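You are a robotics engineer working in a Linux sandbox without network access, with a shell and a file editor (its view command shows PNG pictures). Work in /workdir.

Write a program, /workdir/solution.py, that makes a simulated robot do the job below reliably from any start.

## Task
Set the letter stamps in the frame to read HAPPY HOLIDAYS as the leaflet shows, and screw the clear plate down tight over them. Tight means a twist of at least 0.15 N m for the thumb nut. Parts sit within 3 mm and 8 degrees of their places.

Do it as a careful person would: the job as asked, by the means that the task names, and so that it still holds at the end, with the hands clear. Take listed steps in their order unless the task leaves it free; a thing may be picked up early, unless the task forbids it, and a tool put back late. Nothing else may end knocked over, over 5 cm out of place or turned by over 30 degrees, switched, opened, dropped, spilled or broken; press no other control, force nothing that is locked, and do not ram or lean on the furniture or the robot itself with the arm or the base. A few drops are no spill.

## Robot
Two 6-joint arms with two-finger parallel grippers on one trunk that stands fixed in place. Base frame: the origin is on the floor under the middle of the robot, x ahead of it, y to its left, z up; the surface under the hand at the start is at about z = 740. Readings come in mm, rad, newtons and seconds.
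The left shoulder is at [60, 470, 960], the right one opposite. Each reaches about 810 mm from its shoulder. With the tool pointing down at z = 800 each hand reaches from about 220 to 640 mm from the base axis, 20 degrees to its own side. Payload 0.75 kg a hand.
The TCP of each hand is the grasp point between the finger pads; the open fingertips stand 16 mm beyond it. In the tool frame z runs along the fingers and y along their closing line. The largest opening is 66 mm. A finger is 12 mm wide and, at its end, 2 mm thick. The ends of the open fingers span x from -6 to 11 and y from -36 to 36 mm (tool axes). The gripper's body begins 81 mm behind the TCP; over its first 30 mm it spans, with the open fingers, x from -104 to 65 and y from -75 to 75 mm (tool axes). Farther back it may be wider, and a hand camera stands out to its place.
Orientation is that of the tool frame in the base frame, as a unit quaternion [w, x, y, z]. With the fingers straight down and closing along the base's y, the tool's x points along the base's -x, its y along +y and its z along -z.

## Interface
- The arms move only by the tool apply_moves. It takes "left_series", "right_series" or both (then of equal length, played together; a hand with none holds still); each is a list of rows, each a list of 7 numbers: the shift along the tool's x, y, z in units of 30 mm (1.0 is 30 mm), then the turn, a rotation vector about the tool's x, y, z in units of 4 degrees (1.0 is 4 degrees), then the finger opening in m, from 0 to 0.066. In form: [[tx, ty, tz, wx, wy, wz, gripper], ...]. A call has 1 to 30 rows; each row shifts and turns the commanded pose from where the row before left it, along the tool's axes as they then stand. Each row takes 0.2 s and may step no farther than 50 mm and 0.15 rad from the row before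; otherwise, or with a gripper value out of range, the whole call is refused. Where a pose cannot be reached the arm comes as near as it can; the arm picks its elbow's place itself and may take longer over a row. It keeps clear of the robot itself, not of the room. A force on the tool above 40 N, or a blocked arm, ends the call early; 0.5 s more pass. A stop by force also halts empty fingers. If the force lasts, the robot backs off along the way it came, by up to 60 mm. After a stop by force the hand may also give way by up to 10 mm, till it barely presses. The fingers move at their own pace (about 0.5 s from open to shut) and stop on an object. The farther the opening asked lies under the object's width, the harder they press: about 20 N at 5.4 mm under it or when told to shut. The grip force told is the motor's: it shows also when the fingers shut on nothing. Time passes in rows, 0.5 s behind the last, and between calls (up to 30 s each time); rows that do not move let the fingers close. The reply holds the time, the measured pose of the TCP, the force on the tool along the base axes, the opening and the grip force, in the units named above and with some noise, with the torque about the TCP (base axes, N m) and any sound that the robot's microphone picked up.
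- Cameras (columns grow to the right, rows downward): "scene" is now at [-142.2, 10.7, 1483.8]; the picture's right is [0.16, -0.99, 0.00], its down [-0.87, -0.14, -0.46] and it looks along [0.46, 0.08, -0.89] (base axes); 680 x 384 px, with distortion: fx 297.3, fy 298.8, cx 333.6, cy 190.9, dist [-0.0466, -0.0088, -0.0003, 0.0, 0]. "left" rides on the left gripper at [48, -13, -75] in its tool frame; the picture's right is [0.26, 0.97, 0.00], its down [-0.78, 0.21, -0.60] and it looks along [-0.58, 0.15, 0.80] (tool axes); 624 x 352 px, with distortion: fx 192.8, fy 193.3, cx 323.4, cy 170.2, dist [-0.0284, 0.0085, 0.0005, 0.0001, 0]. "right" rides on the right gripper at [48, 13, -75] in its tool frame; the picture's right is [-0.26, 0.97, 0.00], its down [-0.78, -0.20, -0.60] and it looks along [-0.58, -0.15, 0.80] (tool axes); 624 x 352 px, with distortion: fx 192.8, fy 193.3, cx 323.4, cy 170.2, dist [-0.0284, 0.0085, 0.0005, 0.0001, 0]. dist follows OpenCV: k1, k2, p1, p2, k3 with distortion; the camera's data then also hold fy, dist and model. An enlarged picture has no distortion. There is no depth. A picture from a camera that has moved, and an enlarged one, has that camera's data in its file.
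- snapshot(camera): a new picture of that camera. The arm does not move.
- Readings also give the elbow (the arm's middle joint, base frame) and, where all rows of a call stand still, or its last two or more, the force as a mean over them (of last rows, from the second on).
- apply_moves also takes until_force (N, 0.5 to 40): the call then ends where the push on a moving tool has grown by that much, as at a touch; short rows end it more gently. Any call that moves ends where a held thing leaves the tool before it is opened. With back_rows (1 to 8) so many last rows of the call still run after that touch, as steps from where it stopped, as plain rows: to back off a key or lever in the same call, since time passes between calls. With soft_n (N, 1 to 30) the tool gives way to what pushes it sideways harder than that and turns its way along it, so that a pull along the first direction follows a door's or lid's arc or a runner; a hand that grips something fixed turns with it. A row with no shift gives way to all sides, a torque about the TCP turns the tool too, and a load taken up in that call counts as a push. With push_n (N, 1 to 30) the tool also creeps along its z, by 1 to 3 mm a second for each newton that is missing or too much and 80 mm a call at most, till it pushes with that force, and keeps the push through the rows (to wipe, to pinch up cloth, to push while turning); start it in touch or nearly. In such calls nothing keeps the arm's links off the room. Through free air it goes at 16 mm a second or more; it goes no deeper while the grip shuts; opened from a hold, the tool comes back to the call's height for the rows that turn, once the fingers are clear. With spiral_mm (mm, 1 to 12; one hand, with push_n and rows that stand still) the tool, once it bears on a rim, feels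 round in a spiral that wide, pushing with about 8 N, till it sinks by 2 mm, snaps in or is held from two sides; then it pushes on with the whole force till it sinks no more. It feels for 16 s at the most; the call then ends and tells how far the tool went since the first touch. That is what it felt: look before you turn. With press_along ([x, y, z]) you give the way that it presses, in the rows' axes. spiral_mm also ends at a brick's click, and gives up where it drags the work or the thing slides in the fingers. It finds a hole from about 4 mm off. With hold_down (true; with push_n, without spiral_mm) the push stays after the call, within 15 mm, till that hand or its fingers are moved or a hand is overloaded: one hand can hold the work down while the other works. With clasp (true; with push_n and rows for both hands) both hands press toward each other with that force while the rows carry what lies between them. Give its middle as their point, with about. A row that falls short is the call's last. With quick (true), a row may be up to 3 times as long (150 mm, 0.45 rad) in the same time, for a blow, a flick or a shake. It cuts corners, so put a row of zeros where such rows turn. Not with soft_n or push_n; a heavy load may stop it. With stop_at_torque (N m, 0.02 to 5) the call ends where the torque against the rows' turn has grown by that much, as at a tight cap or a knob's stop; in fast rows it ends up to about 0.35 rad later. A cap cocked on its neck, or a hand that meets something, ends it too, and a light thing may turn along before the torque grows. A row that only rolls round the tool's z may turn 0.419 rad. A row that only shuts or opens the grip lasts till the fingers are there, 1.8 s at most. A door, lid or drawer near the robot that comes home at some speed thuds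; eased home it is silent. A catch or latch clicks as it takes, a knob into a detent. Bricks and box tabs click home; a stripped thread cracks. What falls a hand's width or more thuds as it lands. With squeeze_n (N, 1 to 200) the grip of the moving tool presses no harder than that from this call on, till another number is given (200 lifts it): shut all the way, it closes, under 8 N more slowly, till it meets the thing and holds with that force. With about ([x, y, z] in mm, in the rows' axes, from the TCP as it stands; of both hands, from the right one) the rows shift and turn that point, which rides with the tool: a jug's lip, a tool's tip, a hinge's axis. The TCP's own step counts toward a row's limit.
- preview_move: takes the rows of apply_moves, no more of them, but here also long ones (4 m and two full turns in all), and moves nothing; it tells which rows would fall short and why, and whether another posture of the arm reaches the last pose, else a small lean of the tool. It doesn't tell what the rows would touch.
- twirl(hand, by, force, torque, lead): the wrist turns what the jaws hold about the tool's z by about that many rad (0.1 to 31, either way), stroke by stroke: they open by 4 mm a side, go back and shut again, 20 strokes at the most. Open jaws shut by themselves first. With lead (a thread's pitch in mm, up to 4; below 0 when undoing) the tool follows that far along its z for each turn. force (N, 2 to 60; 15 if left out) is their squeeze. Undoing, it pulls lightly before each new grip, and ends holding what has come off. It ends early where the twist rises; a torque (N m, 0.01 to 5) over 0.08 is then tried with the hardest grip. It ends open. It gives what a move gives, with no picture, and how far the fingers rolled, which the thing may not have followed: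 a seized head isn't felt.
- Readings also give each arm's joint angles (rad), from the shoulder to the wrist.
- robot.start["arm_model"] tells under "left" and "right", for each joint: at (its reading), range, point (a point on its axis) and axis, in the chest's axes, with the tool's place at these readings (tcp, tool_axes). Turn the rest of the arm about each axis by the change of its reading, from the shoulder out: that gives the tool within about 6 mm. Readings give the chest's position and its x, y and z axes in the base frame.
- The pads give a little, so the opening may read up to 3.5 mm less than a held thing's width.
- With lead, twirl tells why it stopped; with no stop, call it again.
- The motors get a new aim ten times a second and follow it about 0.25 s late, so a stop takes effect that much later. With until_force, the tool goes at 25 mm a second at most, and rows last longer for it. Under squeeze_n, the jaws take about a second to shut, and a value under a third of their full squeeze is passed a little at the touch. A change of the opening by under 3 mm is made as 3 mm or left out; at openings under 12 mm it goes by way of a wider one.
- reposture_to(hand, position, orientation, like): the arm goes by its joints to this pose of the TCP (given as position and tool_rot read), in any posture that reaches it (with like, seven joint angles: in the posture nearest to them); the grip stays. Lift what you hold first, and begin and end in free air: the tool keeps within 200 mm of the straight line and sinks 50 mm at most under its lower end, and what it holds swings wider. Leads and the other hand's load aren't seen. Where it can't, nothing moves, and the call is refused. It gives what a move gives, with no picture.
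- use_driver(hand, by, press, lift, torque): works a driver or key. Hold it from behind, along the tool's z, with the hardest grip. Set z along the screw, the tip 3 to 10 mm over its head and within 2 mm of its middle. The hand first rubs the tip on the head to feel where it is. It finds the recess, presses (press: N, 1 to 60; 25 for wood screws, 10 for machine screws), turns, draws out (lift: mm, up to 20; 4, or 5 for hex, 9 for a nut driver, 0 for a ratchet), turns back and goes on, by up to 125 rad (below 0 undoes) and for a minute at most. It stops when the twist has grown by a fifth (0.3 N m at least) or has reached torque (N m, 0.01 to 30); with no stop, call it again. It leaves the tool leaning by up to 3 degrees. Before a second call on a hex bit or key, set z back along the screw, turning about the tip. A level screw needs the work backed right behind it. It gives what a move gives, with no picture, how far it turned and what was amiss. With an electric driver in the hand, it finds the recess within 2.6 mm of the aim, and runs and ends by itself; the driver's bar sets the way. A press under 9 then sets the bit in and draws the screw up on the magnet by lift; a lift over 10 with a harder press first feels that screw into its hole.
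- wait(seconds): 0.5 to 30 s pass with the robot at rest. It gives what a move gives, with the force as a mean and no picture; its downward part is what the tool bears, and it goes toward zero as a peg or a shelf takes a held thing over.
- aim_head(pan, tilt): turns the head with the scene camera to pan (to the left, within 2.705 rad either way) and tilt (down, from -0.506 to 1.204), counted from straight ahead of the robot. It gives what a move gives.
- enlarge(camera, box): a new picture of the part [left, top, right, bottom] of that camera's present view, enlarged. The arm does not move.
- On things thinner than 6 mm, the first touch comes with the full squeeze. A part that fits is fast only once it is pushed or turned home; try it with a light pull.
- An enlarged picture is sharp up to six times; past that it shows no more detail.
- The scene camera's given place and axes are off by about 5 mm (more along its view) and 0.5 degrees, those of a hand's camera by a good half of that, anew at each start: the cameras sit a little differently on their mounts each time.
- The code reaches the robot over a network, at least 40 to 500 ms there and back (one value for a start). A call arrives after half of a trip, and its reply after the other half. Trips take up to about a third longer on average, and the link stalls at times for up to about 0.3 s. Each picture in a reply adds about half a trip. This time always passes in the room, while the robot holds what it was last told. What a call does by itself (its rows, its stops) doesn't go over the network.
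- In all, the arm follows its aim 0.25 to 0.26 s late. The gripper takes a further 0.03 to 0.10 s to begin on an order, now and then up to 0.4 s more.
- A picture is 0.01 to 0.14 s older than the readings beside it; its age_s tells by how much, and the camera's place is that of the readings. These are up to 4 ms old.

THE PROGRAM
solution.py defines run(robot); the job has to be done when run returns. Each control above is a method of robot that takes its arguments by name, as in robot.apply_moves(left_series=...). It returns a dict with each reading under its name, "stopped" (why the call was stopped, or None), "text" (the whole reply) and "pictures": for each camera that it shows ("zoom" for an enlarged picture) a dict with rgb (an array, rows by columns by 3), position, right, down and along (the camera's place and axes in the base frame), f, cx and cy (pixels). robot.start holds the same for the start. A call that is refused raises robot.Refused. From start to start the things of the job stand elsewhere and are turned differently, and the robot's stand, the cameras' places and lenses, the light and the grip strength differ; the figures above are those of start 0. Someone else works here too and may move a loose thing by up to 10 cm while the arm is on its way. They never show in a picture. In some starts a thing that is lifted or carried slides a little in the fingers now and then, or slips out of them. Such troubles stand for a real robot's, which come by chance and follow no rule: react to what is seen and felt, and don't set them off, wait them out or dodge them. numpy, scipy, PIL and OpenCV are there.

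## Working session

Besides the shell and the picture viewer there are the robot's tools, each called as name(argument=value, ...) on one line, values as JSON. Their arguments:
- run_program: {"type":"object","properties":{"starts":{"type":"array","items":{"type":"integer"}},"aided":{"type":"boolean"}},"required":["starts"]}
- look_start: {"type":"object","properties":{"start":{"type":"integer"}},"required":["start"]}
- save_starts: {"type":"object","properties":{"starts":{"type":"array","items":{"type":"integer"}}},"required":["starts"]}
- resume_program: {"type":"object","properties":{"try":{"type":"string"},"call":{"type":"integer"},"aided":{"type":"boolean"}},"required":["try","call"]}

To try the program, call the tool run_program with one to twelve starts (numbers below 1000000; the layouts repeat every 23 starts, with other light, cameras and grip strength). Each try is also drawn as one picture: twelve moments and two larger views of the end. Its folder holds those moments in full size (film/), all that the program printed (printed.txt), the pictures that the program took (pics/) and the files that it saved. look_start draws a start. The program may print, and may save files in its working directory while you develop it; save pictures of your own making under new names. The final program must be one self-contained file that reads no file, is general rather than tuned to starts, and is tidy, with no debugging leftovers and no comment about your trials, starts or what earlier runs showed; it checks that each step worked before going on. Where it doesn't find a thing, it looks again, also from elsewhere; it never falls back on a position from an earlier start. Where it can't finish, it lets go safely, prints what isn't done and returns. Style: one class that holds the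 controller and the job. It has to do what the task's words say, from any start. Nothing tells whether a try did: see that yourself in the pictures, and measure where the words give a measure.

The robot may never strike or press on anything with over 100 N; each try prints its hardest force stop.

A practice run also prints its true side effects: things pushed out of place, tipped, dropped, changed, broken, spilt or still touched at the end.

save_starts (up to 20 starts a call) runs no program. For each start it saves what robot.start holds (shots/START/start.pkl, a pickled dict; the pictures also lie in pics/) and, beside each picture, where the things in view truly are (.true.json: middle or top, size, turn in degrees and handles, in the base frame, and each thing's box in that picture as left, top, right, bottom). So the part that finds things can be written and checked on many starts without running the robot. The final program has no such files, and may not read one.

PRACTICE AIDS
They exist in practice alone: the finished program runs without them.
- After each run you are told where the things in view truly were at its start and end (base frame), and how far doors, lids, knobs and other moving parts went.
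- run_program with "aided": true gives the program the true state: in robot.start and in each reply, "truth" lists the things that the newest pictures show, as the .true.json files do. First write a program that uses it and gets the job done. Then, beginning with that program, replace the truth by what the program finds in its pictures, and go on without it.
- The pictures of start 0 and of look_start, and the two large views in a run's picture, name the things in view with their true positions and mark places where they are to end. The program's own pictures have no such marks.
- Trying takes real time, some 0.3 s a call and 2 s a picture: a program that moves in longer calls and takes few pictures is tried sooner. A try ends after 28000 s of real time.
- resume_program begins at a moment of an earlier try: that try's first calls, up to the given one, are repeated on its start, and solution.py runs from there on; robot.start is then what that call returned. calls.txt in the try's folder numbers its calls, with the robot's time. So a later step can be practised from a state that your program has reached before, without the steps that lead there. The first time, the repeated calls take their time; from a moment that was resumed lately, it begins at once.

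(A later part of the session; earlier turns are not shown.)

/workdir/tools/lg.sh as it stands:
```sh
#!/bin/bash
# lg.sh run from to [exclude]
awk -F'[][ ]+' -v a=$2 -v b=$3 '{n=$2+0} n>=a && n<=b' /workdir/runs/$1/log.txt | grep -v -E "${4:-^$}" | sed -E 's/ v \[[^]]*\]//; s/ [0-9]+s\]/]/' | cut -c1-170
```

```bash
cd /workdir; grep -E "SURVEY .+|\] head| off " runs/032_start20/log.txt | cut -c1-330 | head -14; tools/lg.sh 032_start20 160 180 "settle" | tail -22;  tools/lg.sh 032_start20 262 280 "settle" | head -16; grep -hE "^\[[0-7]?[0-9] .* m[0-9]+ (frame|rack|tray)" runs/031_*/log.txt | awk '{print $4, $5}' | sort -k1,1 -k2n | awk '{a[$1]=a[$1]" "$2} END{for(k in a) print k, substr(a[k],1,80)}'
```

```text
[74 146s] left off [ 0.54 -0.29  0.31 -2.19 -1.37 -0.04] mount [ 0.36 -2.88 -2.58  0.05 -0.11 -0.13]
[74 146s] right off [-0.69 -0.23  0.3   0.89  0.14  2.21] mount [-0.56 -0.61 -2.51 -0.25  0.23  0.35]
[74 146s] head [-4.48 -1.51  0.33  0.1   0.59 -0.06] ['[494.9, 49.9, 757.5] y-179.3 t0.0', '[545.9, 327.4, 765.8] y89.8 t0.0', '[593.2, -148.4, 747.6] y-88.8 t0.0', '[688.5, 63.8, 740.2] y-89.6 t0.2']
[84 158s] SURVEY rack [536.4, 318.0, 777.3] y90.2 t0.6; leaflet [692.0, 57.5, 740.7] y-89.9 t0.1; clear plate [623.7, -147.3, 777.7] y91.8 t0.0; stamp H [672.0, 398.4, 763.0] y-36.9 t0.0; stamp A [524.9, 527.6, 763.0] y-154.9 t0.0; stamp P [432.5, 314.0, 763.0] y-82.0 t0.0; stamp P [488.7, 343.7, 784.2] y-88.3 t0.0; stamp Y [571
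[158 314s] left off [ 0.5  -0.27  0.25 -2.1  -1.34 -0.1 ] mount [ 0.56 -2.76 -2.35  0.11 -0.15 -0.11]
[158 314s] right off [-0.71 -0.2   0.27  0.9   0.17  2.29] mount [-0.74 -0.6  -2.65 -0.27  0.27  0.31]
[158 314s] head [-1.66 -0.34  0.35  0.24  0.41  0.5 ] ['[495.1, 49.6, 757.5] y-179.4 t0.0', '[548.4, 326.3, 771.7] y89.6 t0.0', '[593.3, -148.6, 747.6] y-88.9 t0.0', '[688.0, 63.7, 740.7] y-89.7 t0.1']
[168 325s] SURVEY rack [544.3, 321.2, 775.4] y89.3 t0.2; leaflet [695.0, 58.7, 749.5] y-90.8 t0.1; clear plate [623.5, -147.9, 777.6] y91.0 t0.0; stamp H [680.6, 399.8, 763.0] y143.5 t0.0; stamp A [533.0, 530.8, 763.0] y-155.5 t0.0; stamp P [437.6, 315.5, 763.0] y-83.4 t0.0; stamp P [496.6, 346.2, 782.4] y-89.7 t0.0; stamp Y [57
[189 368s] SURVEY frame [421.1, 3.3, 757.7] y-154.3 t0.0
[168] SURVEY rack [544.3, 321.2, 775.4] y89.3 t0.2; leaflet [695.0, 58.7, 749.5] y-90.8 t0.1; clear plate [623.5, -147.9, 777.6] y91.0 t0.0; stamp H [680.6, 399.8, 763.0]
[168]   overview m34
[168] ===== haul_frame 12
[168]  DRAW 100.0 10 [495.1, 49.6, 757.5] y-179.4 t0.0 -> [415.7, -16.4, 757.5] y-149.0 t0.0
[172]   m35 frame 0.69 [495.1, 49.4, 757.3] y-179.3 t0.1 d [0.0, -0.3, -0.2] 0.1
[172]   m36 frame 0.69 [495.1, 49.4, 757.3] y-179.3 t0.1 d [0.0, -0.3, -0.2] 0.1
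[172]   m37 frame 0.69 [495.1, 49.4, 757.3] y-179.3 t0.1 d [0.0, -0.3, -0.2] 0.1
[175]   gap 0.0 15.5 30.1
[176] STOPPED apply_moves stopped in row 19 (left hand): the held thing left the tool; the commanded pose is now the
[177] !!! TROUBLE stopped in row 19 (left hand): the held thing left the tool; the commanded pose is now the measured one
[178]   gap 11 11.1 0.1
[262]   m50 stamp H 0.83 [361.8, 78.0, 800.4] y-96.4 t1.0 d [-0.0, -0.6, -0.7] 1.3
[262]   grip True [2.9, -0.1, 15.7] moved [-0.4, 0.0, 0.8] [0.7, 1.0, 0.5]
[262]   m51 frame 0.88 [338.2, 38.6, 756.6] y-95.9 t0.1 d [0.1, -1.1, -0.9] 0.1
[264]   m52 stamp H 0.84 [362.8, 78.6, 783.2] y-96.0 t0.4 d [-0.1, 0.3, 0.3] 0.4
[264]   grip True [3.1, -0.2, 15.3] moved [0.2, -0.1, -0.4] [-0.1, 0.4, 0.1]
[264]   m53 frame 0.89 [338.3, 38.5, 756.7] y-95.9 t0.1 d [1.2, -0.3, -0.8] 1.5
[266]   sink 2.5 miss [-0.4, -0.0, 1.1] F [-3.7, 2.8, -0.7]
[267]   sink 2.5 miss [-0.2, -0.4, 1.5] F [-1.0, 1.9, 1.2]
[268]   gap 28 27.9 0.0
[270]   m54 frame 0.87 [338.3, 38.4, 756.6] y-95.8 t0.1 d [0.0, -0.1, -0.9] 0.1
[270]   m55 stamp H 0.85 [362.2, 77.6, 763.1] y-95.6 t0.7 d [0.3, -0.5, -0.8] 0.9
[270]  SEAT stamp H True [-41.4, 19.9, 6.5] y0.2 t0.7
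[270] ===== set_part stamp A (-21.0, 20.0, 7)
[270]  plan stamp A left lean -0 depth 3.5 w18  [0.12, -0.69, 1.34, 0.04, 0.95, 2.84] 0.1s
[270]  plan stamp A left lean -0 depth 3.5 w18  [-0.24, -0.48, 0.85, 0.04, 1.22, 1.31] 0.1s
[270]  plan stamp A left lean -0 depth 3.5 w18  [-0.24, -0.48, 0.85, 0.04, 1.22, 1.31] 0.1s
frame  0.14 0.40 0.45 0.47 0.50 0.57 0.58 0.59 0.60 0.66 0.68 0.68 0.71 0.71 0.72 0.73
rack  0.24 0.25 0.27 0.51 0.65 0.65 0.67 0.67 0.67 0.68 0.68 0.68 0.68 0.69 0.69 0.70
tray  0.47 0.54 0.56 0.59 0.59 0.60 0.60 0.63 0.63 0.64 0.64 0.66 0.66 0.67 0.70 0.73
```

```bash
cd /workdir; tools/lg.sh 032_start15 244 300 "gap| plan" | awk '!(/ m[0-9]+ frame/ && $4==p4 && $5==p5){print} {p4=$4;p5=$5}' | cut -c1-125 | head -70
```

```text
[244]   settle 0 [-0.6, 0.2, -0.7] -> [-0.6, 0.2, -0.7] 0.15
[247]   m56 stamp P 0.66 [503.1, 209.5, 804.9] y-90.2 t1.6 d [0.5, -0.2, -1.4] 0.5
[247]   grip True [3.2, 0.1, 15.1] moved [-0.3, 0.5, 1.4] [-0.1, 0.5, 0.1]
[250]   m57 stamp P 0.81 [369.2, 48.6, 802.2] y-91.3 t0.5 d [-0.1, 0.1, 0.1] 0.8
[250]   grip True [3.3, -0.1, 15.0] moved [0.1, -0.1, -0.1] [0.7, -0.1, 0.4]
[250]   m58 frame 0.82 [348.7, 48.9, 757.6] y-90.9 t0.0 d [0.3, 0.3, 0.1] 0.1
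[251]   settle 0 [0.0, 0.8, 0.0] -> [0.0, 0.8, 0.0] 0.18
[252]   m59 stamp P 0.77 [369.6, 48.3, 784.0] y-91.2 t0.6 d [-0.1, 0.2, 0.3] 0.4
[252]   grip True [3.5, -0.1, 14.7] moved [0.2, -0.1, -0.3] [-0.2, -0.3, 0.2]
[252]   m60 frame 0.80 [348.8, 48.9, 757.6] y-90.9 t0.0 d [0.0, -0.0, 0.1] 1.5
[254]   settle 2 [-1.0, 0.6, -0.5] -> [-0.2, -0.6, 0.0] 0.14
[255]   sink 2.5 miss [1.7, -1.5, 7.8] F [-2.3, 3.6, 4.2]
[255] !!! TROUBLE it does not go down
[259]   m61 stamp P 0.81 [370.6, 47.6, 801.9] y-90.6 t0.2 d [0.1, -0.2, -0.4] 0.4
[259]   grip True [3.3, -0.0, 15.1] moved [-0.2, 0.1, 0.4] [0.2, 0.4, -0.2]
[259]   m62 frame 0.83 [348.7, 49.0, 757.4] y-90.9 t0.0 d [-0.1, 0.2, -0.1] 0.0
[260]   settle 0 [0.1, 0.4, 1.0] -> [0.1, 0.4, 1.0] 0.23
[261]   m63 stamp P 0.77 [369.8, 49.5, 782.9] y-91.1 t0.2 d [-0.1, 0.1, 0.2] 0.1
[261]   grip True [3.4, -0.1, 14.9] moved [0.1, -0.1, -0.2] [-0.0, -0.1, 0.0]
[261]   m64 frame 0.78 [348.8, 49.1, 757.4] y-90.9 t0.0 d [0.1, 0.0, -0.1] 1.5
[263]   settle 2 [-1.1, 0.3, 0.6] -> [-0.4, -0.6, -1.0] 0.31
[264]   sink 2.5 miss [1.5, -1.4, 7.7] F [-5.2, 7.1, 1.8]
[264] !!! TROUBLE it does not go down
[268]   m65 stamp P 0.80 [369.5, 49.3, 801.0] y-90.7 t0.2 d [-0.1, 0.2, 0.5] 0.2
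[268]   grip True [3.5, -0.1, 14.4] moved [0.2, -0.1, -0.5] [0.1, -0.0, -0.2]
[268]   m66 frame 0.81 [348.7, 48.8, 757.6] y-90.9 t0.0 d [-0.1, -0.2, 0.1] 0.0
[270]   settle 1 [-0.2, 1.1, 1.1] -> [0.1, 0.3, 1.0] 0.15
[271]   m67 stamp P 0.79 [368.8, 47.5, 782.5] y-91.1 t0.3 d [0.1, -0.1, -0.4] 0.4
[271]   grip True [3.4, -0.1, 14.8] moved [-0.1, 0.1, 0.4] [-0.1, -0.0, 0.4]
[271]   m68 frame 0.81 [348.5, 48.7, 757.4] y-90.9 t0.0 d [-0.2, -0.2, -0.1] 1.5
[272]   settle 1 [-1.2, 0.6, 1.0] -> [0.1, 0.5, 0.9] 0.04
[273]   sink 2.5 miss [0.4, 0.2, 4.3] F [-1.1, 0.9, 4.3]
[274]   sink 2.5 miss [0.6, -0.8, 13.1] F [-10.1, 15.3, 7.4]
[274] !!! TROUBLE it does not go down
[278]   m69 stamp P 0.82 [370.2, 47.9, 802.0] y-91.3 t3.2 d [-0.0, 0.2, 0.2] 3.3
[278]   grip True [3.6, -0.1, 14.6] moved [0.2, -0.0, -0.2] [1.3, 3.0, 0.3]
[278]   m70 frame 0.83 [348.6, 49.1, 757.6] y-90.9 t0.0 d [0.1, 0.4, 0.1] 0.0
[279]   settle 0 [0.7, -0.1, 1.0] -> [0.7, -0.1, 1.0] 0.24
[280]   m71 stamp P 0.79 [370.0, 49.5, 783.3] y-91.6 t0.8 d [-0.1, 0.3, 0.5] 0.9
[280]   grip True [3.8, -0.1, 14.1] moved [0.2, -0.1, -0.5] [-0.2, -0.6, 0.6]
[280]   m72 frame 0.78 [348.7, 49.0, 757.4] y-90.9 t0.0 d [0.1, -0.1, -0.1] 1.5
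[281]   settle 1 [-0.2, -0.6, 0.2] -> [0.6, -0.2, -0.4] 0.75
[282]   sink 2.5 miss [1.2, -1.7, 8.0] F [-4.8, 6.3, 3.4]
[282] !!! TROUBLE it does not go down
[286]   m73 stamp P 0.71 [300.3, 329.6, 798.1] y45.4 t1.1 d [0.1, 0.3, -0.3] 1.4
[286]   grip True [3.6, -0.0, 14.4] moved [-0.2, 0.1, 0.3] [-0.6, 0.3, -1.2]
[288]   settle 1 [1.4, -0.2, 0.2] -> [-0.6, 0.5, -0.1] 0.18
[289]   sink 2.5 miss [-0.5, -0.2, 1.9] F [-0.6, 0.6, 11.6]
[294]   m74 stamp P 0.70 [299.1, 329.4, 764.9] y44.3 t0.3 d [-0.5, -0.4, 1.8] 0.7
[295]   settle 0 [-0.4, -0.5, -0.3] -> [-0.4, -0.5, -0.3] 0.07
[296]   settle 0 [-0.0, 0.3, 0.7] -> [-0.0, 0.3, 0.7] 0.27
[299]   m75 stamp P 0.73 [298.5, 330.7, 796.1] y44.6 t0.8 d [1.2, 0.6, -2.2] 1.0
[299]   grip True [2.3, 0.0, 14.5] moved [-1.2, -0.4, 2.2] [0.5, 0.7, -0.4]
```

```bash
cd /workdir; tools/lg.sh 032_start17 360 424 "gap|settle" | awk '!(/ m[0-9]+ frame/ && $4==p4 && $5==p5){print} {p4=$4;p5=$5}' | cut -c1-135 | head -60; echo;  tools/lg.sh 032_start17 785 796 "gap" | cut -c1-135
```

```text
[362]   m94 stamp H 0.78 [340.4, 260.0, 762.4] y160.1 t0.1 d [-1.8, -2.6, -0.6] 4.9
[362]  plan stamp H left lean -0 depth 3.5 w18  [-0.62, -0.98, 1.9, -0.06, 0.63, -0.31] 0.1s
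[368]   m95 stamp H 0.89 [339.6, 259.3, 795.2] y-19.6 t0.5 d [0.5, -0.6, -0.1] 0.5
[368]   grip True [2.3, -0.3, 13.1] moved [-0.7, -0.4, 0.1] [0.3, 0.4, -0.2]
[368]  plan stamp H left lean 0 True [349.1, -14.0, 764.0] y83.0 t0.0 [-1.01, -0.4, 0.75, -0.06, 1.2, -2.49] 0.0s
[371]   m96 stamp H 0.88 [349.1, -14.5, 797.2] y82.6 t0.3 d [-0.1, 0.3, -2.8] 0.5
[371]   grip True [2.0, -0.2, 15.9] moved [-0.3, 0.1, 2.8] [-0.2, 0.1, 0.4]
[371]   m97 frame 0.39 [345.4, 60.6, 757.0] y83.5 t0.0 d [7.2, -0.8, -0.5] 0.4
[371]   m98 frame 0.10 [341.1, 61.4, 756.9] y83.0 t0.0 d [2.9, -0.1, -0.6] 0.0
[371]   m99 frame 0.39 [345.4, 60.6, 757.0] y83.5 t0.0 d [7.2, -0.8, -0.5] 0.4
[371] !!! TROUBLE the frame is not where it was
[375]   m100 stamp H 0.91 [301.6, 327.7, 796.5] y37.8 t0.7 d [-0.1, -0.2, 0.6] 0.4
[375]   grip True [2.2, -0.3, 15.2] moved [0.2, -0.1, -0.6] [-0.2, 0.1, -0.3]
[377]   sink 2.5 miss [-0.2, 0.8, 0.8] F [0.6, -0.7, 1.2]
[389] SURVEY frame [345.8, 32.7, 754.7] y83.2 t0.2; stamp H [299.8, 330.8, 763.1] y37.6 t0.4; stamp A [323.5, 14.3, 761.6] y83.2 t0.2; 
[389]   overview m101
[389]  plan stamp H left lean -0 depth 3.5 w18  [-0.5, -1.13, 2.18, -0.07, 0.49, -1.17] 0.1s
[389]  plan stamp H left lean -0 depth 3.5 w18  [-0.5, -1.13, 2.18, -0.07, 0.49, -1.17] 0.0s
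[393]   m102 stamp H 0.81 [299.3, 331.0, 762.5] y37.6 t0.2 d [-0.4, 0.2, -0.5] 0.2
[393]  plan stamp H left lean -0 depth 3.5 w18  [-0.5, -1.13, 2.19, -0.06, 0.49, -1.18] 0.1s
[399]   m103 stamp H 0.88 [297.5, 330.2, 793.7] y37.6 t1.3 d [0.5, -1.3, -0.5] 0.9
[399]   grip True [2.8, -0.3, 13.5] moved [0.4, -1.4, 0.5] [-0.7, 0.5, -0.0]
[399]  plan stamp H left lean 1 True [357.0, -42.6, 761.7] y83.2 t0.2 [-1.03, -0.26, 0.46, -0.04, 1.33, -2.52] 0.1s
[402]   m104 stamp H 0.78 [354.1, -39.7, 786.5] y83.2 t0.7 d [0.1, -0.3, 0.3] 0.8
[402]   grip True [3.1, -0.4, 13.2] moved [0.2, -0.2, -0.3] [0.8, 0.1, 0.1]
[402]   m105 frame 0.81 [342.7, 33.3, 756.7] y83.3 t0.0 d [-3.1, 0.5, -0.8] 0.1
[404]   m106 stamp H 0.84 [353.3, -41.2, 780.1] y83.0 t0.4 d [-0.1, 0.4, -0.7] 0.4
[404]   grip True [2.7, -0.3, 14.0] moved [-0.4, 0.2, 0.8] [-0.2, 0.2, 0.3]
[404]   m107 frame 0.76 [342.5, 33.1, 756.9] y83.3 t0.0 d [-2.0, 0.1, -0.6] 1.6
[410]   sink 2.5 miss [1.0, -2.1, 6.7] F [4.4, -8.8, 0.0]
[410] !!! TROUBLE it does not go down
[415]   m108 stamp H 0.86 [299.1, 329.7, 800.2] y-96.4 t0.2 d [-0.0, 0.0, 0.3] 0.7
[415]   grip True [2.7, -0.3, 13.6] moved [0.0, -0.0, -0.3] [-0.4, -0.4, -0.3]
[417]   sink 2.5 miss [0.8, -0.1, 0.8] F [-0.3, 0.1, -0.6]
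[419]  plan stamp H left lean -1 depth 3.5 w18  [-0.53, -1.12, 2.17, -0.04, 0.51, 1.11] 0.1s
[419]  plan stamp H left lean -1 depth 3.5 w18  [-0.53, -1.12, 2.17, -0.04, 0.51, 1.11] 0.1s
[422]   m109 stamp H 0.81 [300.0, 330.5, 762.2] y-96.4 t1.3 d [-0.9, 0.6, -0.9] 2.0
[422]  plan stamp H left lean -1 depth 3.5 w18  [-0.53, -1.14, 2.2, -0.03, 0.46, 1.1] 0.0s

[786]   m246 thumb nut 0.79 [351.4, 128.6, 810.6] y-6.3 t0.1 d [0.6, 0.8, -1.0] 0.4
[786]   grip True [-0.3, -0.3, 14.7] moved [-0.6, -0.3, 1.3] [-0.0, -0.4, -0.2]
[786]   m247 frame 0.86 [340.4, 30.5, 756.9] y83.2 t0.0 d [-0.7, 0.7, -0.6] 0.1
[787]   settle 0 [0.9, 0.5, 0.4] -> [0.9, 0.5, 0.4] 0.41
[788]   m248 thumb nut 0.77 [350.7, 129.5, 799.7] y-6.9 t0.3 d [-0.1, -0.1, 0.1] 0.0
[788]   grip True [-0.2, -0.3, 14.5] moved [0.1, 0.0, -0.2] [0.0, 0.0, 0.0]
[788]   m249 frame 0.86 [340.4, 30.5, 756.8] y83.1 t0.0 d [2.6, -0.4, -0.7] 1.5
[793]   settle 5 [1.4, -0.1, 0.1] -> [-0.9, -3.4, -8.5] 0.19
[793] !!! TROUBLE it is held up
[794]  plan thumb nut right lean 20 True [352.4, 129.8, 788.8] y-6.9 t0.0 [1.1, -0.23, 0.36, 0.04, 1.09, -0.14] 0.1s
```

```bash
cd /workdir && ls && wc -l dev/src/*.py && cat tools/sub.py && cat dev/src/00_head.py dev/src/10_class.py
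```

```text
dev
pics
runs
shots
solution.py
start0
tools
view
  174 dev/src/00_head.py
  290 dev/src/10_class.py
   89 dev/src/20_models.py
  242 dev/src/30_vision.py
  296 dev/src/40_survey.py
  146 dev/src/50_plan.py
  315 dev/src/60_handle.py
   69 dev/src/70_job.py
 1621 total
import glob
def sub(old,new,count=1):
    hits=[p for p in sorted(glob.glob('/workdir/dev/src/*.py')) if old in open(p).read()]
    assert len(hits)==1,(len(hits),old[:80])
    s=open(hits[0]).read();assert count==0 or s.count(old)==count,(s.count(old),old[:80])
    open(hits[0],'w').write(s.replace(old,new))
def method(name,new):
    """replace a whole method (with decorator) by new text"""
    import re
    for p in sorted(glob.glob('/workdir/dev/src/*.py')):
        s=open(p).read();m=re.search(r'(    @staticmethod\n)?    def '+name+r'\(.*?\n(?=\n    (def |@|# -)|\n*\Z|\n\ndef )',s,re.S)
        if m:
            new=new.strip('\n');s=s[:m.start()]+(new+'\n' if new else '')+s[m.end()+(0 if new else 1):];open(p,'w').write(s);return
    raise KeyError(name)
def build(): open('/workdir/dev/job.py','w').write(''.join(open(p).read() for p in sorted(glob.glob('/workdir/dev/src/*.py'))))
"""Set letter stamps to HAPPY HOLIDAYS in their frame and screw the clear plate down over them.

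Lengths are in mm and angles in rad; a pose is a 4 x 4 matrix in the base frame.
"""
from contextlib import suppress
from types import SimpleNamespace as Bag

import cv2
import numpy as np
from numpy.linalg import inv, norm
from scipy.optimize import least_squares
from scipy.spatial import ConvexHull
from scipy.spatial.transform import Rotation

DEG = np.pi / 180
TABLE, TABLE_SIDE, TABLE_END = 740.0, 690.0, 900.0

# Head colour (log red/green, log yellow/blue, brightness against the table), ink (1 white, -1 black)
# and outline (tenths of a mm) of each letter.
LETTERS = {
    "H": ((-0.40, 0.11, 0.5), 1, "-46,54 -46,-54 -23,-54 -23,-8 23,-8 23,-54 46,-54 46,54 23,54 23,11 -23,11 -23,54"),
    "A": ((1.00, 0.42, 0.5), 1, "-13,54 -52,-54 -29,-54 -20,-27 20,-27 29,-54 52,-54 13,54 | 0,36 15,-9 -15,-9"),
    "P": ((0.40, 0.07, 0.8), -1, "-43,54 -43,-54 -21,-54 -21,-16 15,-15 29,-9 38,0 43,12 43,27 38,40 26,50 10,54"
                                 " | -21,36 3,37 16,33 22,22 19,8 7,1 -21,1"),
    "Y": ((0.36, 0.42, 0.45), 1, "-48,54 -11,-10 -11,-54 11,-54 11,-10 48,54 25,54 0,9 -25,54"),
    "O": ((0.58, 0.75, 0.7), 1, "0,55 24,51 42,38 51,20 54,0 51,-20 42,-38 24,-51 0,-55 -24,-51 -42,-38 -51,-20 -54,0"
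                                " -51,20 -42,38 -24,51 | 0,37 17,32 27,21 31,0 27,-21 17,-32 0,-37 -17,-32 -27,-21"
                                " -31,0 -27,21 -17,32"),
    "L": ((0.34, -0.30, 0.7), 1, "-40,54 -40,-54 40,-54 40,-36 -17,-36 -17,54"),
    "I": ((0.24, 0.98, 0.8), -1, "-11,54 -11,-54 11,-54 11,54"),
    "D": ((-0.17, -0.42, 0.6), 1, "-47,54 -47,-54 4,-54 30,-44 42,-28 48,-4 45,20 37,36 24,47 5,54"
                                  " | -25,36 -3,36 16,27 25,6 23,-15 14,-29 -3,-36 -25,-36"),
    "S": ((-0.37, -0.14, 0.8), -1, "-22,51 -36,42 -41,23 -34,5 18,-12 24,-23 16,-36 -6,-38 -19,-34 -25,-23 -45,-26"
                                   " -35,-45 -16,-53 10,-54 30,-49 42,-37 45,-20 35,0 -14,15 -21,27 -1,39 15,35 21,26"
                                   " 42,29 32,47 4,55"),
}
POCKETS = [(letter, (i - (len(word) - 1) / 2) * 21.0, y)
           for word, y in (("HAPPY", 20.0), ("HOLIDAYS", -20.0)) for i, letter in enumerate(word)]
STUDS = (-100.0, 100.0)

# Joints from the waist to the wrist's roll: the range that is used, and how far their readings are off as a rule.
JOINT_LOW = np.array([-2.0, -2.9, 0.24, -1.7, 0.16, -2.95])
JOINT_HIGH = np.array([2.0, -0.175, 2.8, 1.7, 2.1, 2.95])
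JOINT_ERROR = np.array([0.8, 0.5, 0.6, 2.5, 1.5, 0.8]) * DEG
FOLDED = np.array([0.1, -1.7, 1.9, 0.0, 1.37, 0.0])

# How far a command has to lead each joint, and how sure that is before it is learnt. The rows are for sag and for
# friction, and for the growth of each with the load.
DRAG = np.array([[0, -24, -7, 0, 0, 0], [3, 21, 8, 3.5, 4, 3.5], [0, -25, -8, 10, -6, 0], [0, 18, 4, 0, 0, 0]]) / 1000
DRAG_DOUBT = np.array([[1, 5, 5, 2, 2, 1], [1, 4, 3, 2, 2, 1], [0, 8, 8, 4, 4, 0], [0, 8, 5, 0, 0, 0]]) / 1000

# How far a fitted pose may stray from its guess, as shifts and turns in the base axes.
LEVEL = np.array([10, 10, 0.3, 0.001, 0.001, 0.2])
FLAT = np.array([10, 10, 4, 0.004, 0.004, 0.2])
RESTING = np.array([10, 10, 5, 0.05, 0.05, 0.2])
FREE = np.array([10, 10, 10, 0.1, 0.1, 0.2])

# The map of heights: its corner, its cell, the robot's stand, and the room beside the table, which the hands keep out of.
MAP_CORNER, MAP_CELL, MAP_SHAPE = np.array([0.0, -900.0]), 1.5, (700, 1200)
STAND_FRONT, STAND_TOP = 190.0, 845.0
ROOM_START, ROOM_SIDE, ROOM_TOP = 470.0, 635.0, 1300.0

# Where the frame is worked on, in reach of both hands from straight above, and where parts are set down on their way.
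WORK_PLACE = np.array([340.0, 45.0])
STOP_PLACES = np.array([(250, 0), (420, 70), (420, 0), (340, 260), (340, -200)])
ASIDE_PLACES = np.array([(300, 330), (300, -280)])
SEEK_PLACES = np.array([(x, y) for x in (320, 580) for y in (-420, -140, 140, 420)])
HOVER = 35.0
STEEPEST = 56 * DEG
REGRASP_COST = 5.0

# The height of a nut that is run down on the plate, the twist in N m that makes it tight, and the wrist's own friction.
NUT_HOME = 786.7
TIGHT, WRIST_FRICTION = 0.15, 0.06


def shift(x=0.0, y=0.0, z=0.0):
    x, y, z = np.broadcast_arrays(x, y, z)
    pose = np.tile(np.eye(4), x.shape + (1, 1))
    pose[..., 0, 3], pose[..., 1, 3], pose[..., 2, 3] = x, y, z
    return pose


def turn(axis, angle):
    i, j = {"x": (1, 2), "y": (2, 0), "z": (0, 1)}[axis]
    pose = np.tile(np.eye(4), np.shape(angle) + (1, 1))
    pose[..., i, i] = pose[..., j, j] = np.cos(angle)
    pose[..., j, i], pose[..., i, j] = np.sin(angle), -np.sin(angle)
    return pose


def from_vector(vector):
    """The pose of a shift and a rotation vector."""
    pose = shift(*vector[:3])
    pose[:3, :3] = Rotation.from_rotvec(vector[3:]).as_matrix()
    return pose


def to_vector(pose):
    shifts = pose[..., :3, 3]
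    return np.concatenate([shifts, Rotation.from_matrix(pose[..., :3, :3].reshape(-1, 3, 3)).as_rotvec().reshape(shifts.shape)], -1)


def apply(pose, points):
    return np.asarray(points, float) @ np.swapaxes(pose[..., :3, :3], -1, -2) + pose[..., None, :3, 3]


def heading(pose):
    return np.arctan2(pose[..., 1, 0], pose[..., 0, 0])


def apart(a, b):
    """The distance and the angle between two poses."""
    vector = to_vector(inv(a) @ b)
    return norm(vector[..., :3], axis=-1), norm(vector[..., 3:], axis=-1)


def wrap(angle, period=2 * np.pi):
    return (angle + period / 2) % period - period / 2


def ring(radius, z, x=0.0, corners=16):
    angles = np.arange(corners) * 2 * np.pi / corners
    return np.c_[x + radius * np.cos(angles), radius * np.sin(angles), np.full(corners, z)]


def oblong(length, width, z, x=0.0, y=0.0, cut=0.0):
    corners = [(1, 1), (-1, 1), (-1, -1), (1, -1)]
    cuts = [[(0, cut), (cut, 0)][::a * b] if cut else [(0, 0)] for a, b in corners]
    return np.array([(x + a * (length / 2 - u), y + b * (width / 2 - v), z)
                     for (a, b), pairs in zip(corners, cuts) for u, v in pairs])


def solid(*rings, crease=0.5):
    """A convex body. Edges flatter than the crease (a cosine) show only on its silhouette."""
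    points = np.vstack(rings)
    hull = ConvexHull(points)
    normals = hull.equations[:, :3]
    edges = [(*points[np.delete(hull.simplices[i], k)], normals[i], normals[j], normals[i] @ normals[j] < crease)
             for i, neighbours in enumerate(hull.neighbors) for k, j in enumerate(neighbours)
             if i < j and normals[i] @ normals[j] < 0.9999]
    triangles = points[hull.simplices]
    areas = norm(np.cross(triangles[:, 1] - triangles[:, 0], triangles[:, 2] - triangles[:, 0]), axis=1)
    mixes = np.array([(4, 1, 1), (1, 4, 1), (1, 1, 4), (3, 3, 1), (3, 1, 3), (1, 3, 3)])
    skin = (mixes / mixes.sum(1, keepdims=True) @ triangles[areas > 0.2 * areas.max()]).reshape(-1, 3)
    return Bag(points=points, planes=np.unique(hull.equations.round(5), axis=0), edges=edges, skin=skin)


def block(length, width, low, high, x=0.0, y=0.0, cut=0.0, bevel=0.0):
    levels = [(low, bevel), (low + bevel, 0), (high - bevel, 0), (high, bevel)] if bevel else [(low, 0), (high, 0)]
    return solid(*[oblong(length - 2 * inset, width - 2 * inset, z, x, y, cut) for z, inset in levels])


def shape(solids, marks, spacing, **traits):
    """Bodies and the outlines marked on them, with all their edges sampled for matching against pictures."""
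    edges = [edge for body in solids for edge in body.edges]
    for mark in marks:
        normal = np.cross(mark - mark.mean(0), np.roll(mark, -1, 0) - mark.mean(0)).sum(0)
        normal *= np.sign(normal[2]) / norm(normal)
        edges += [(a, b, normal, normal, True) for a, b in zip(mark, np.roll(mark, -1, 0))]
    samples = []
    for a, b, left, right, sharp in edges:
        length = norm(b - a)
        count = int(length / spacing + 0.6)
        samples += [(a + (b - a) * (k + 0.7) / (count + 0.4), (b - a) / length, left, right, sharp)
                    for k in range(count)]
    points, tangents, left, right, sharp = map(np.array, zip(*samples))
    bulk = traits.pop("bulk", solids + traits.pop("clear", []))
    corners = np.vstack([body.points for body in bulk])
    return Bag(solids=solids, bulk=bulk, corners=corners, radius=norm(corners, axis=1).max(), points=points,
               tangents=tangents, left=left, right=right, sharp=sharp,
               **{"colour": None, "glyph": None, "ends": None, **traits})


class StampSetter:
    """The controller of both arms, and the job."""

    def __init__(self, robot):
        self.robot = robot
        self.reply = robot.start
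        self.arms = [self.make_arm("left", 1), self.make_arm("right", -1)]
        self.frame, self.rack, self.tray, self.leaflet, self.plate = map(self.make_thing, (
            self.frame_model(), self.rack_model(), self.tray_model(), self.leaflet_model(), self.plate_model()))
        self.stamps = [self.make_thing(self.stamp_model(letter)) for letter, _, _ in POCKETS]
        self.nuts = [self.make_thing(model) for model in [self.nut_model()] * len(STUDS)]
        self.parts = [self.plate] + self.stamps + self.nuts
        self.fixtures = [self.frame, self.rack, self.tray, self.leaflet]
        self.things = self.fixtures + self.parts
        self.head = self.head_error = np.eye(4)
        self.twists, self.bumps, self.sticks = {}, 0, 0

    @staticmethod
    def make_thing(model):
        """pose is None while the thing is lost, last its pose before that; seat is its pose in the frame once it is set.

        misses counts the close looks in a row that did not find it; votes tell for each quarter turn how its letter reads.
        """
        return Bag(model=model, pose=None, seat=None, last=None, misses=0, votes=np.zeros(4))

    @staticmethod
    def lose(thing):
        if thing.pose is not None:
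            thing.last, thing.pose, thing.seat = thing.pose, None, None

    def make_arm(self, name, side):
        start = self.robot.start
        chain = start["arm_model"][name]
        shoulder, elbow, wrist = (np.array(chain["point"][i]) for i in (1, 3, 5))
        arm = Bag(name=name, side=side, shoulder=shift(*shoulder + start["chest position"]), offsets=np.zeros(6),
                  links=(norm(elbow - shoulder), norm(wrist - elbow), norm(chain["tcp"] - wrist)),
                  drag=DRAG, doubt=np.diag(DRAG_DOUBT.ravel() ** 2), gap=66.0, held=None, grip=None, parked=False,
                  cast=None)
        arm.joints = arm.command = self.inverse(arm, self.reading(arm))
        arm.mount = arm.told_mount = inv(self.reading(arm)) @ self.camera_pose(start["pictures"][name])
        return arm

    @staticmethod
    def check(condition, trouble):
        if not condition:
            raise RuntimeError(trouble)

    # ---------------------------------------------------------------- the arms

    def reading(self, arm):
        pose = shift(*self.reply[arm.name + "_position"])
        pose[:3, :3] = Rotation.from_quat(np.roll(self.reply[arm.name + "_tool_rot"], -1)).as_matrix()
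        return pose

    @staticmethod
    def forward(arm, joints):
        waist, lift, elbow, twist, pitch, roll = np.moveaxis(joints, -1, 0)
        upper, fore, hand = arm.links
        return (arm.shoulder @ turn("z", waist) @ turn("y", lift) @ shift(upper) @ turn("y", elbow) @ shift(fore)
                @ turn("x", twist) @ turn("y", pitch) @ turn("x", roll) @ shift(hand) @ turn("y", np.pi / 2))

    @staticmethod
    def inverse(arm, pose, straightest=0.0):
        """The joints for a tool pose, elbow up. Out of reach, the tool keeps its height and its axes and falls short."""
        upper, fore, hand = arm.links
        pose = inv(arm.shoulder) @ pose @ turn("y", -np.pi / 2)
        x, y, z = np.moveaxis(pose[..., :3, 3] - hand * pose[..., :3, 0], -1, 0)
        elbow = np.arccos(np.clip((x * x + y * y + z * z - upper ** 2 - fore ** 2) / (2 * upper * fore), -1, np.cos(straightest)))
        along, across = upper + fore * np.cos(elbow), fore * np.sin(elbow)
        waist, lift = np.arctan2(y, x), -np.arcsin(np.clip(z / np.hypot(along, across), -1, 1)) - np.arctan2(across, along)
        rest = turn("y", -lift - elbow) @ turn("z", -waist) @ pose
        return np.stack([waist, lift, elbow, np.arctan2(rest[..., 1, 0], -rest[..., 2, 0]),
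                         np.arccos(np.clip(rest[..., 0, 0], -1, 1)), np.arctan2(rest[..., 0, 1], rest[..., 0, 2])], -1)

    def tool(self, arm, joints=None):
        """Where the tool truly is, at the present joint readings or at others."""
        return self.forward(arm, (arm.joints if joints is None else joints) + arm.offsets)

    def solve(self, arm, pose):
        """The joint readings that truly bring the tool to a pose."""
        return self.inverse(arm, pose, JOINT_LOW[2] - 0.055 + arm.offsets[2]) - arm.offsets

    @staticmethod
    def within(joints, grace=0.0):
        return ((joints > JOINT_LOW - grace) & (joints < JOINT_HIGH + grace)).all(-1)

    def take_reply(self, reply):
        self.reply = reply
        for arm in self.arms:
            arm.joints = self.inverse(arm, self.reading(arm))
            if arm.held and self.gap(arm) < arm.held.model.width - 6:
                self.lose(arm.held)
                arm.held = None
            elif arm.held:
                arm.held.pose = self.tool(arm) @ arm.grip

    def gap(self, arm):
        return self.reply[arm.name + "_finger_gap"]

    @staticmethod
    def drag_terms(joints, ways):
        """What the rows of an arm's drag count for in these postures, with the joints sliding these ways."""
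        _, lift, elbow, twist, pitch, _ = np.moveaxis(joints, -1, 0)
        fore = np.cos(lift + elbow)
        hand = fore * np.cos(pitch) - np.sin(lift + elbow) * np.sin(pitch) * np.cos(twist)
        loads = np.stack([0 * lift, 0.61 * np.cos(lift) + 0.6 * fore + 0.18 * hand - 1, fore + 0.3 * hand - 0.9,
                          fore * np.sin(twist) * np.sin(pitch), hand, 0 * lift], -1)
        return np.stack(np.broadcast_arrays(1, ways, loads, ways * loads), -2)

    def lead(self, arm, joints, ways=0):
        """The commands that slide the joints these ways to a posture, or hold them there."""
        return joints + (arm.drag * self.drag_terms(joints, ways)).sum(-2)

    def slopes(self, arm):
        """How the fingertips shift and turn, in the base axes, for a turn of each joint."""
        tools = self.tool(arm, arm.joints + 1e-4 * np.eye(7, 6, -1))
        return np.c_[(tools[1:] - tools[0])[:, :3] @ [0, 0, 25, 1], to_vector(tools[1:] @ inv(tools[0]))[:, 3:]].T / 1e-4

    def learn_drag(self, arm, goal, ways):
        """A Kalman step on where a move through free air has ended. A wild miss counts for little."""
        slopes = self.slopes(arm)
        miss = slopes @ (goal - arm.joints)
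        effect = slopes @ np.hstack([np.diag(row) for row in self.drag_terms(goal, ways)])
        idle = slopes * (1 - abs(ways)) * DRAG[1] / 2
        noise = np.diag(np.array([0.7, 0.7, 1.2, 0.004, 0.004, 0.004]) ** 2) + idle @ idle.T
        spread = effect @ arm.doubt @ effect.T
        wild = max(1, miss @ inv(spread + noise) @ miss / 10)
        gain = arm.doubt @ effect.T @ inv(spread + noise * wild ** 2)
        arm.drag = arm.drag + (gain @ miss).reshape(4, 6)
        arm.doubt = arm.doubt - gain @ effect @ arm.doubt + np.diag(DRAG_DOUBT.ravel() ** 2) / 400

    def anchor(self, arm):
        """Make the robot's commanded pose, which strays as rows add up, a known one that holds the arm where it is."""
        command = self.lead(arm, arm.joints)
        pose = self.forward(arm, command)
        with suppress(self.robot.Refused):
            self.take_reply(self.robot.reposture_to(
                hand=arm.name, position=pose[:3, 3].tolist(), like=list(self.reply[arm.name + "_joint angles"]),
                orientation=np.roll(Rotation.from_matrix(pose[:3, :3]).as_quat(), 1).tolist()))
            arm.command = command

    def send(self, arm, commands):
        """Play joint commands as rows."""
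        poses = [self.forward(arm, arm.command)]
        for a, b in zip([arm.command, *commands], commands):
            distance, angle = apart(self.forward(arm, a), self.forward(arm, b))
            count = int(max(distance / 42, angle / 0.13)) + 1
            poses += list(self.forward(arm, np.linspace(a, b, count + 1)[1:]))
        steps = to_vector(inv(poses[:-1]) @ np.array(poses[1:])) / np.repeat([30, 4 * DEG], 3)
        rows = np.c_[steps, np.full(len(steps), arm.gap / 1000)].tolist()
        arm.command, arm.parked, held = commands[-1], False, arm.held
        for first in range(0, len(rows), 30):
            self.take_reply(self.robot.apply_moves(**{arm.name + "_series": rows[first:first + 30]}))
            trouble = "it slipped out of the fingers" if arm.held is not held else self.reply["stopped"]
            self.bumps += bool(self.reply["stopped"])
            if trouble:
                self.anchor(arm)
            self.check(not trouble, trouble)

    def drive(self, arm, path, free=True):
        """Follow joint waypoints, leading each joint by its drag. A move through free air teaches the drag."""
        path = np.clip(np.atleast_2d(path), JOINT_LOW - 0.06, JOINT_HIGH + [0.06, 0.015, 0.06, 0.06, 0.06, 0.06])
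        ways = np.clip(np.diff([arm.joints, *path], axis=0) / [0.0006, 0.001, 0.0015, 0.0015, 0.0015, 0.0015], -1, 1)
        leading = self.lead(arm, path, ways)
        self.send(arm, [*leading, leading[-1], self.lead(arm, path[-1])])
        if free:
            self.learn_drag(arm, path[-1], ways[-1])

    def glide(self, arm, pose, step=8.0, free=True):
        """Take the tool straight to a pose, in steps of this length."""
        here = self.tool(arm)
        change = to_vector(inv(here) @ pose)
        count = int(max(norm(change[:3]) / step, norm(change[3:]) / (step / 100))) + 1
        poses = np.array([here @ from_vector(change * k / count) for k in range(1, count + 1)])
        self.drive(arm, arm.joints + wrap(self.solve(arm, poses) - arm.joints), free)

    def settle(self, arm, pose, across, twist=0.8 * DEG):
        """Correct the tool in free air, with the least turn of the joints, till it stands at a pose or nearly."""
        tolerance = np.array([across, across, 2.5 * across, 0.9 * DEG, 0.9 * DEG, twist])
        for tries in range(5):
            tool = self.tool(arm)
            miss = np.r_[(pose - tool)[:3] @ [0, 0, 25, 1], to_vector(pose @ inv(tool))[3:]] / tolerance
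            if max(norm(miss[:3]), norm(miss[3:])) < 1 + 0.15 * tries:
                break
            slopes = self.slopes(arm) / tolerance[:, None]
            self.drive(arm, arm.joints + np.linalg.solve(slopes.T @ slopes + np.eye(6) / 0.02 ** 2, slopes.T @ miss))

    def roll(self, arm, angle, step, **limit):
        """Turn the wrist alone, in rows of this angle. True if the limit has stopped it; the arm then has to be anchored."""
        count = int(abs(angle) / step) + 1
        rows = [[0, 0, 0, 0, 0, angle / count / (4 * DEG), arm.gap / 1000]] * count
        arm.command = arm.command + [0, 0, 0, 0, 0, angle]
        for first in range(0, count, 30):
            self.take_reply(self.robot.apply_moves(**{arm.name + "_series": rows[first:first + 30]}, **limit))
            if self.reply["stopped"]:
                return True
        return False

    def twist(self, arm):
        """The torque with which the wrist turns forward what it holds."""
        return -self.reading(arm)[:3, 2] @ self.reply[arm.name + "_wrist_torque"] - WRIST_FRICTION

    def set_gap(self, arm, gap):
        """Open or shut the fingers. Returns the gap that they reach."""
        arm.gap = gap
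        self.send(arm, [arm.command])
        return self.gap(arm)

    def travel(self, arm, pose):
        """Go to a pose over everything in the way, with the other arm out of the way."""
        for other in self.arms:
            if other is not arm:
                self.park(other)
        self.swing(arm, pose)
        self.anchor(arm)

    def swing(self, arm, pose):
        """Go to a pose by the joints. The arm stays folded while it points past the side of the table."""
        stations = [arm.joints, self.solve(arm, pose)]
        outward = [joints[0] * arm.side > 0.7 for joints in stations]
        if outward[0] != outward[1]:
            stations.insert(1, FOLDED * [arm.side, 1, 1, 1, 1, 0] + np.mean(stations, 0) * [0, 0, 0, 0, 0, 1])
        counts = (abs(np.diff(stations, axis=0)) / [0.06, 0.06, 0.08, 0.1, 0.1, 0.11]).max(1).astype(int) + 2
        poses = self.tool(arm, np.vstack([stations[0], *(np.linspace(a, b, count)[1:]
                                                         for a, b, count in zip(stations, stations[1:], counts))]))
        ground = self.ground(arm.held)
        room = self.headroom(ground.wide, poses, self.hand_points(arm.gap))
        if arm.held:
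            room = np.minimum(room, self.headroom(ground.wide, poses @ arm.grip, arm.held.model.corners))
        distance, angle = apart(poses[0], pose)
        rise = 18 + 16 * min(angle, 1.2) - room.min()
        if rise > 4 and (distance > 15 or angle > 15 * DEG):
            slope = shift(z=np.linspace(0, min(rise, 150), int(min(rise, 150) / 15) + 2)[:, None])
            poses = np.vstack([slope[1:, 0] @ poses[0], slope[-1] @ poses[1:], slope[-2::-1, 0] @ pose])
        else:
            poses = poses[1:]
        self.drive(arm, self.solve(arm, poses))

    def park(self, arm):
        """Take the hand aside, out of the head camera's view and out of the other arm's way."""
        if not arm.parked:
            pose = shift(150, 700 * arm.side, 1030) @ turn("z", arm.side * np.pi / 4) @ turn("y", np.pi)
            self.swing(arm, pose)
            arm.parked = True

    # ---------------------------------------------------------------- room to move in

    @staticmethod
    def cells(points):
        return np.clip(np.round((points[..., :2] - MAP_CORNER) / MAP_CELL).astype(int), 0, np.array(MAP_SHAPE) - 1)

    def heights(self, things):
        """A map of how high these things, the robot's stand and the furniture around the table rise."""
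        heights = np.full(MAP_SHAPE, TABLE, np.float32)
        (front, right), (side, left), (end, _) = self.cells(np.array([(STAND_FRONT, -ROOM_SIDE), (ROOM_START, ROOM_SIDE), (TABLE_END, 0)]))
        heights[:front] = STAND_TOP
        heights[side:, :right] = heights[side:, left:] = heights[end:] = ROOM_TOP
        bodies = [apply(thing.pose, body.points) for thing in things if thing.pose is not None for body in thing.model.bulk]
        for points in sorted(bodies, key=lambda points: points[:, 2].max()):
            cv2.fillConvexPoly(heights, cv2.convexHull(np.int32(self.cells(points)[:, ::-1])), points[:, 2].max())
        return heights

    def ground(self, but=None):
        """The heights of all things but one and what is set in it, grown by a tight and by a wide margin."""
        heights = self.heights([thing for thing in self.things
                                if thing is not but and (but is not self.frame or thing.seat is None)])
        return Bag(heights=heights, tight=cv2.dilate(heights, np.ones((3, 3))),
                   wide=cv2.dilate(heights, cv2.getStructuringElement(cv2.MORPH_ELLIPSE, (13, 13))))

    def headroom(self, heights, poses, points):
        """For each pose, how far the lowest of these points on it stays above a map of heights."""
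        world = apply(poses, points)
        cells = self.cells(world)
        return (world[..., 2] - heights[cells[..., 0], cells[..., 1]]).min(-1)

    @staticmethod
    def finger_points(gap):
        back = np.array([0, 3, 6, 10, 15, 22, 30, 40, 52, 66, 82])[:, None, None]
        tips = np.array([(-1.6, 1.6, 16.5), (3.2, 1.6, 16.7), (8.1, 1.6, 16.9), (-1.6, 0, 16.5), (8.1, 0, 16.9)])
        slopes = np.array([(-0.37, 0.44, -1), (-0.1, 0.44, -1), (0.19, 0.44, -1), (-0.37, 0.1, -1), (0.19, 0.1, -1)])
        points = (tips + back * slopes).reshape(-1, 3) + np.multiply.outer(gap, [[0, 0.5, 0]])
        return np.concatenate([points, points * [1, -1, 1]], -2)

    @staticmethod
    def body_points():
        return np.array([(x, y, z) for x in np.linspace(-104, 65, 9) for y in np.linspace(-75, 75, 9)
                         for z in (-81, -111, -150) if z == -81 or x in (-104, 65)])

    def hand_points(self, gap):
        return np.vstack([self.finger_points(gap), self.body_points()])
```

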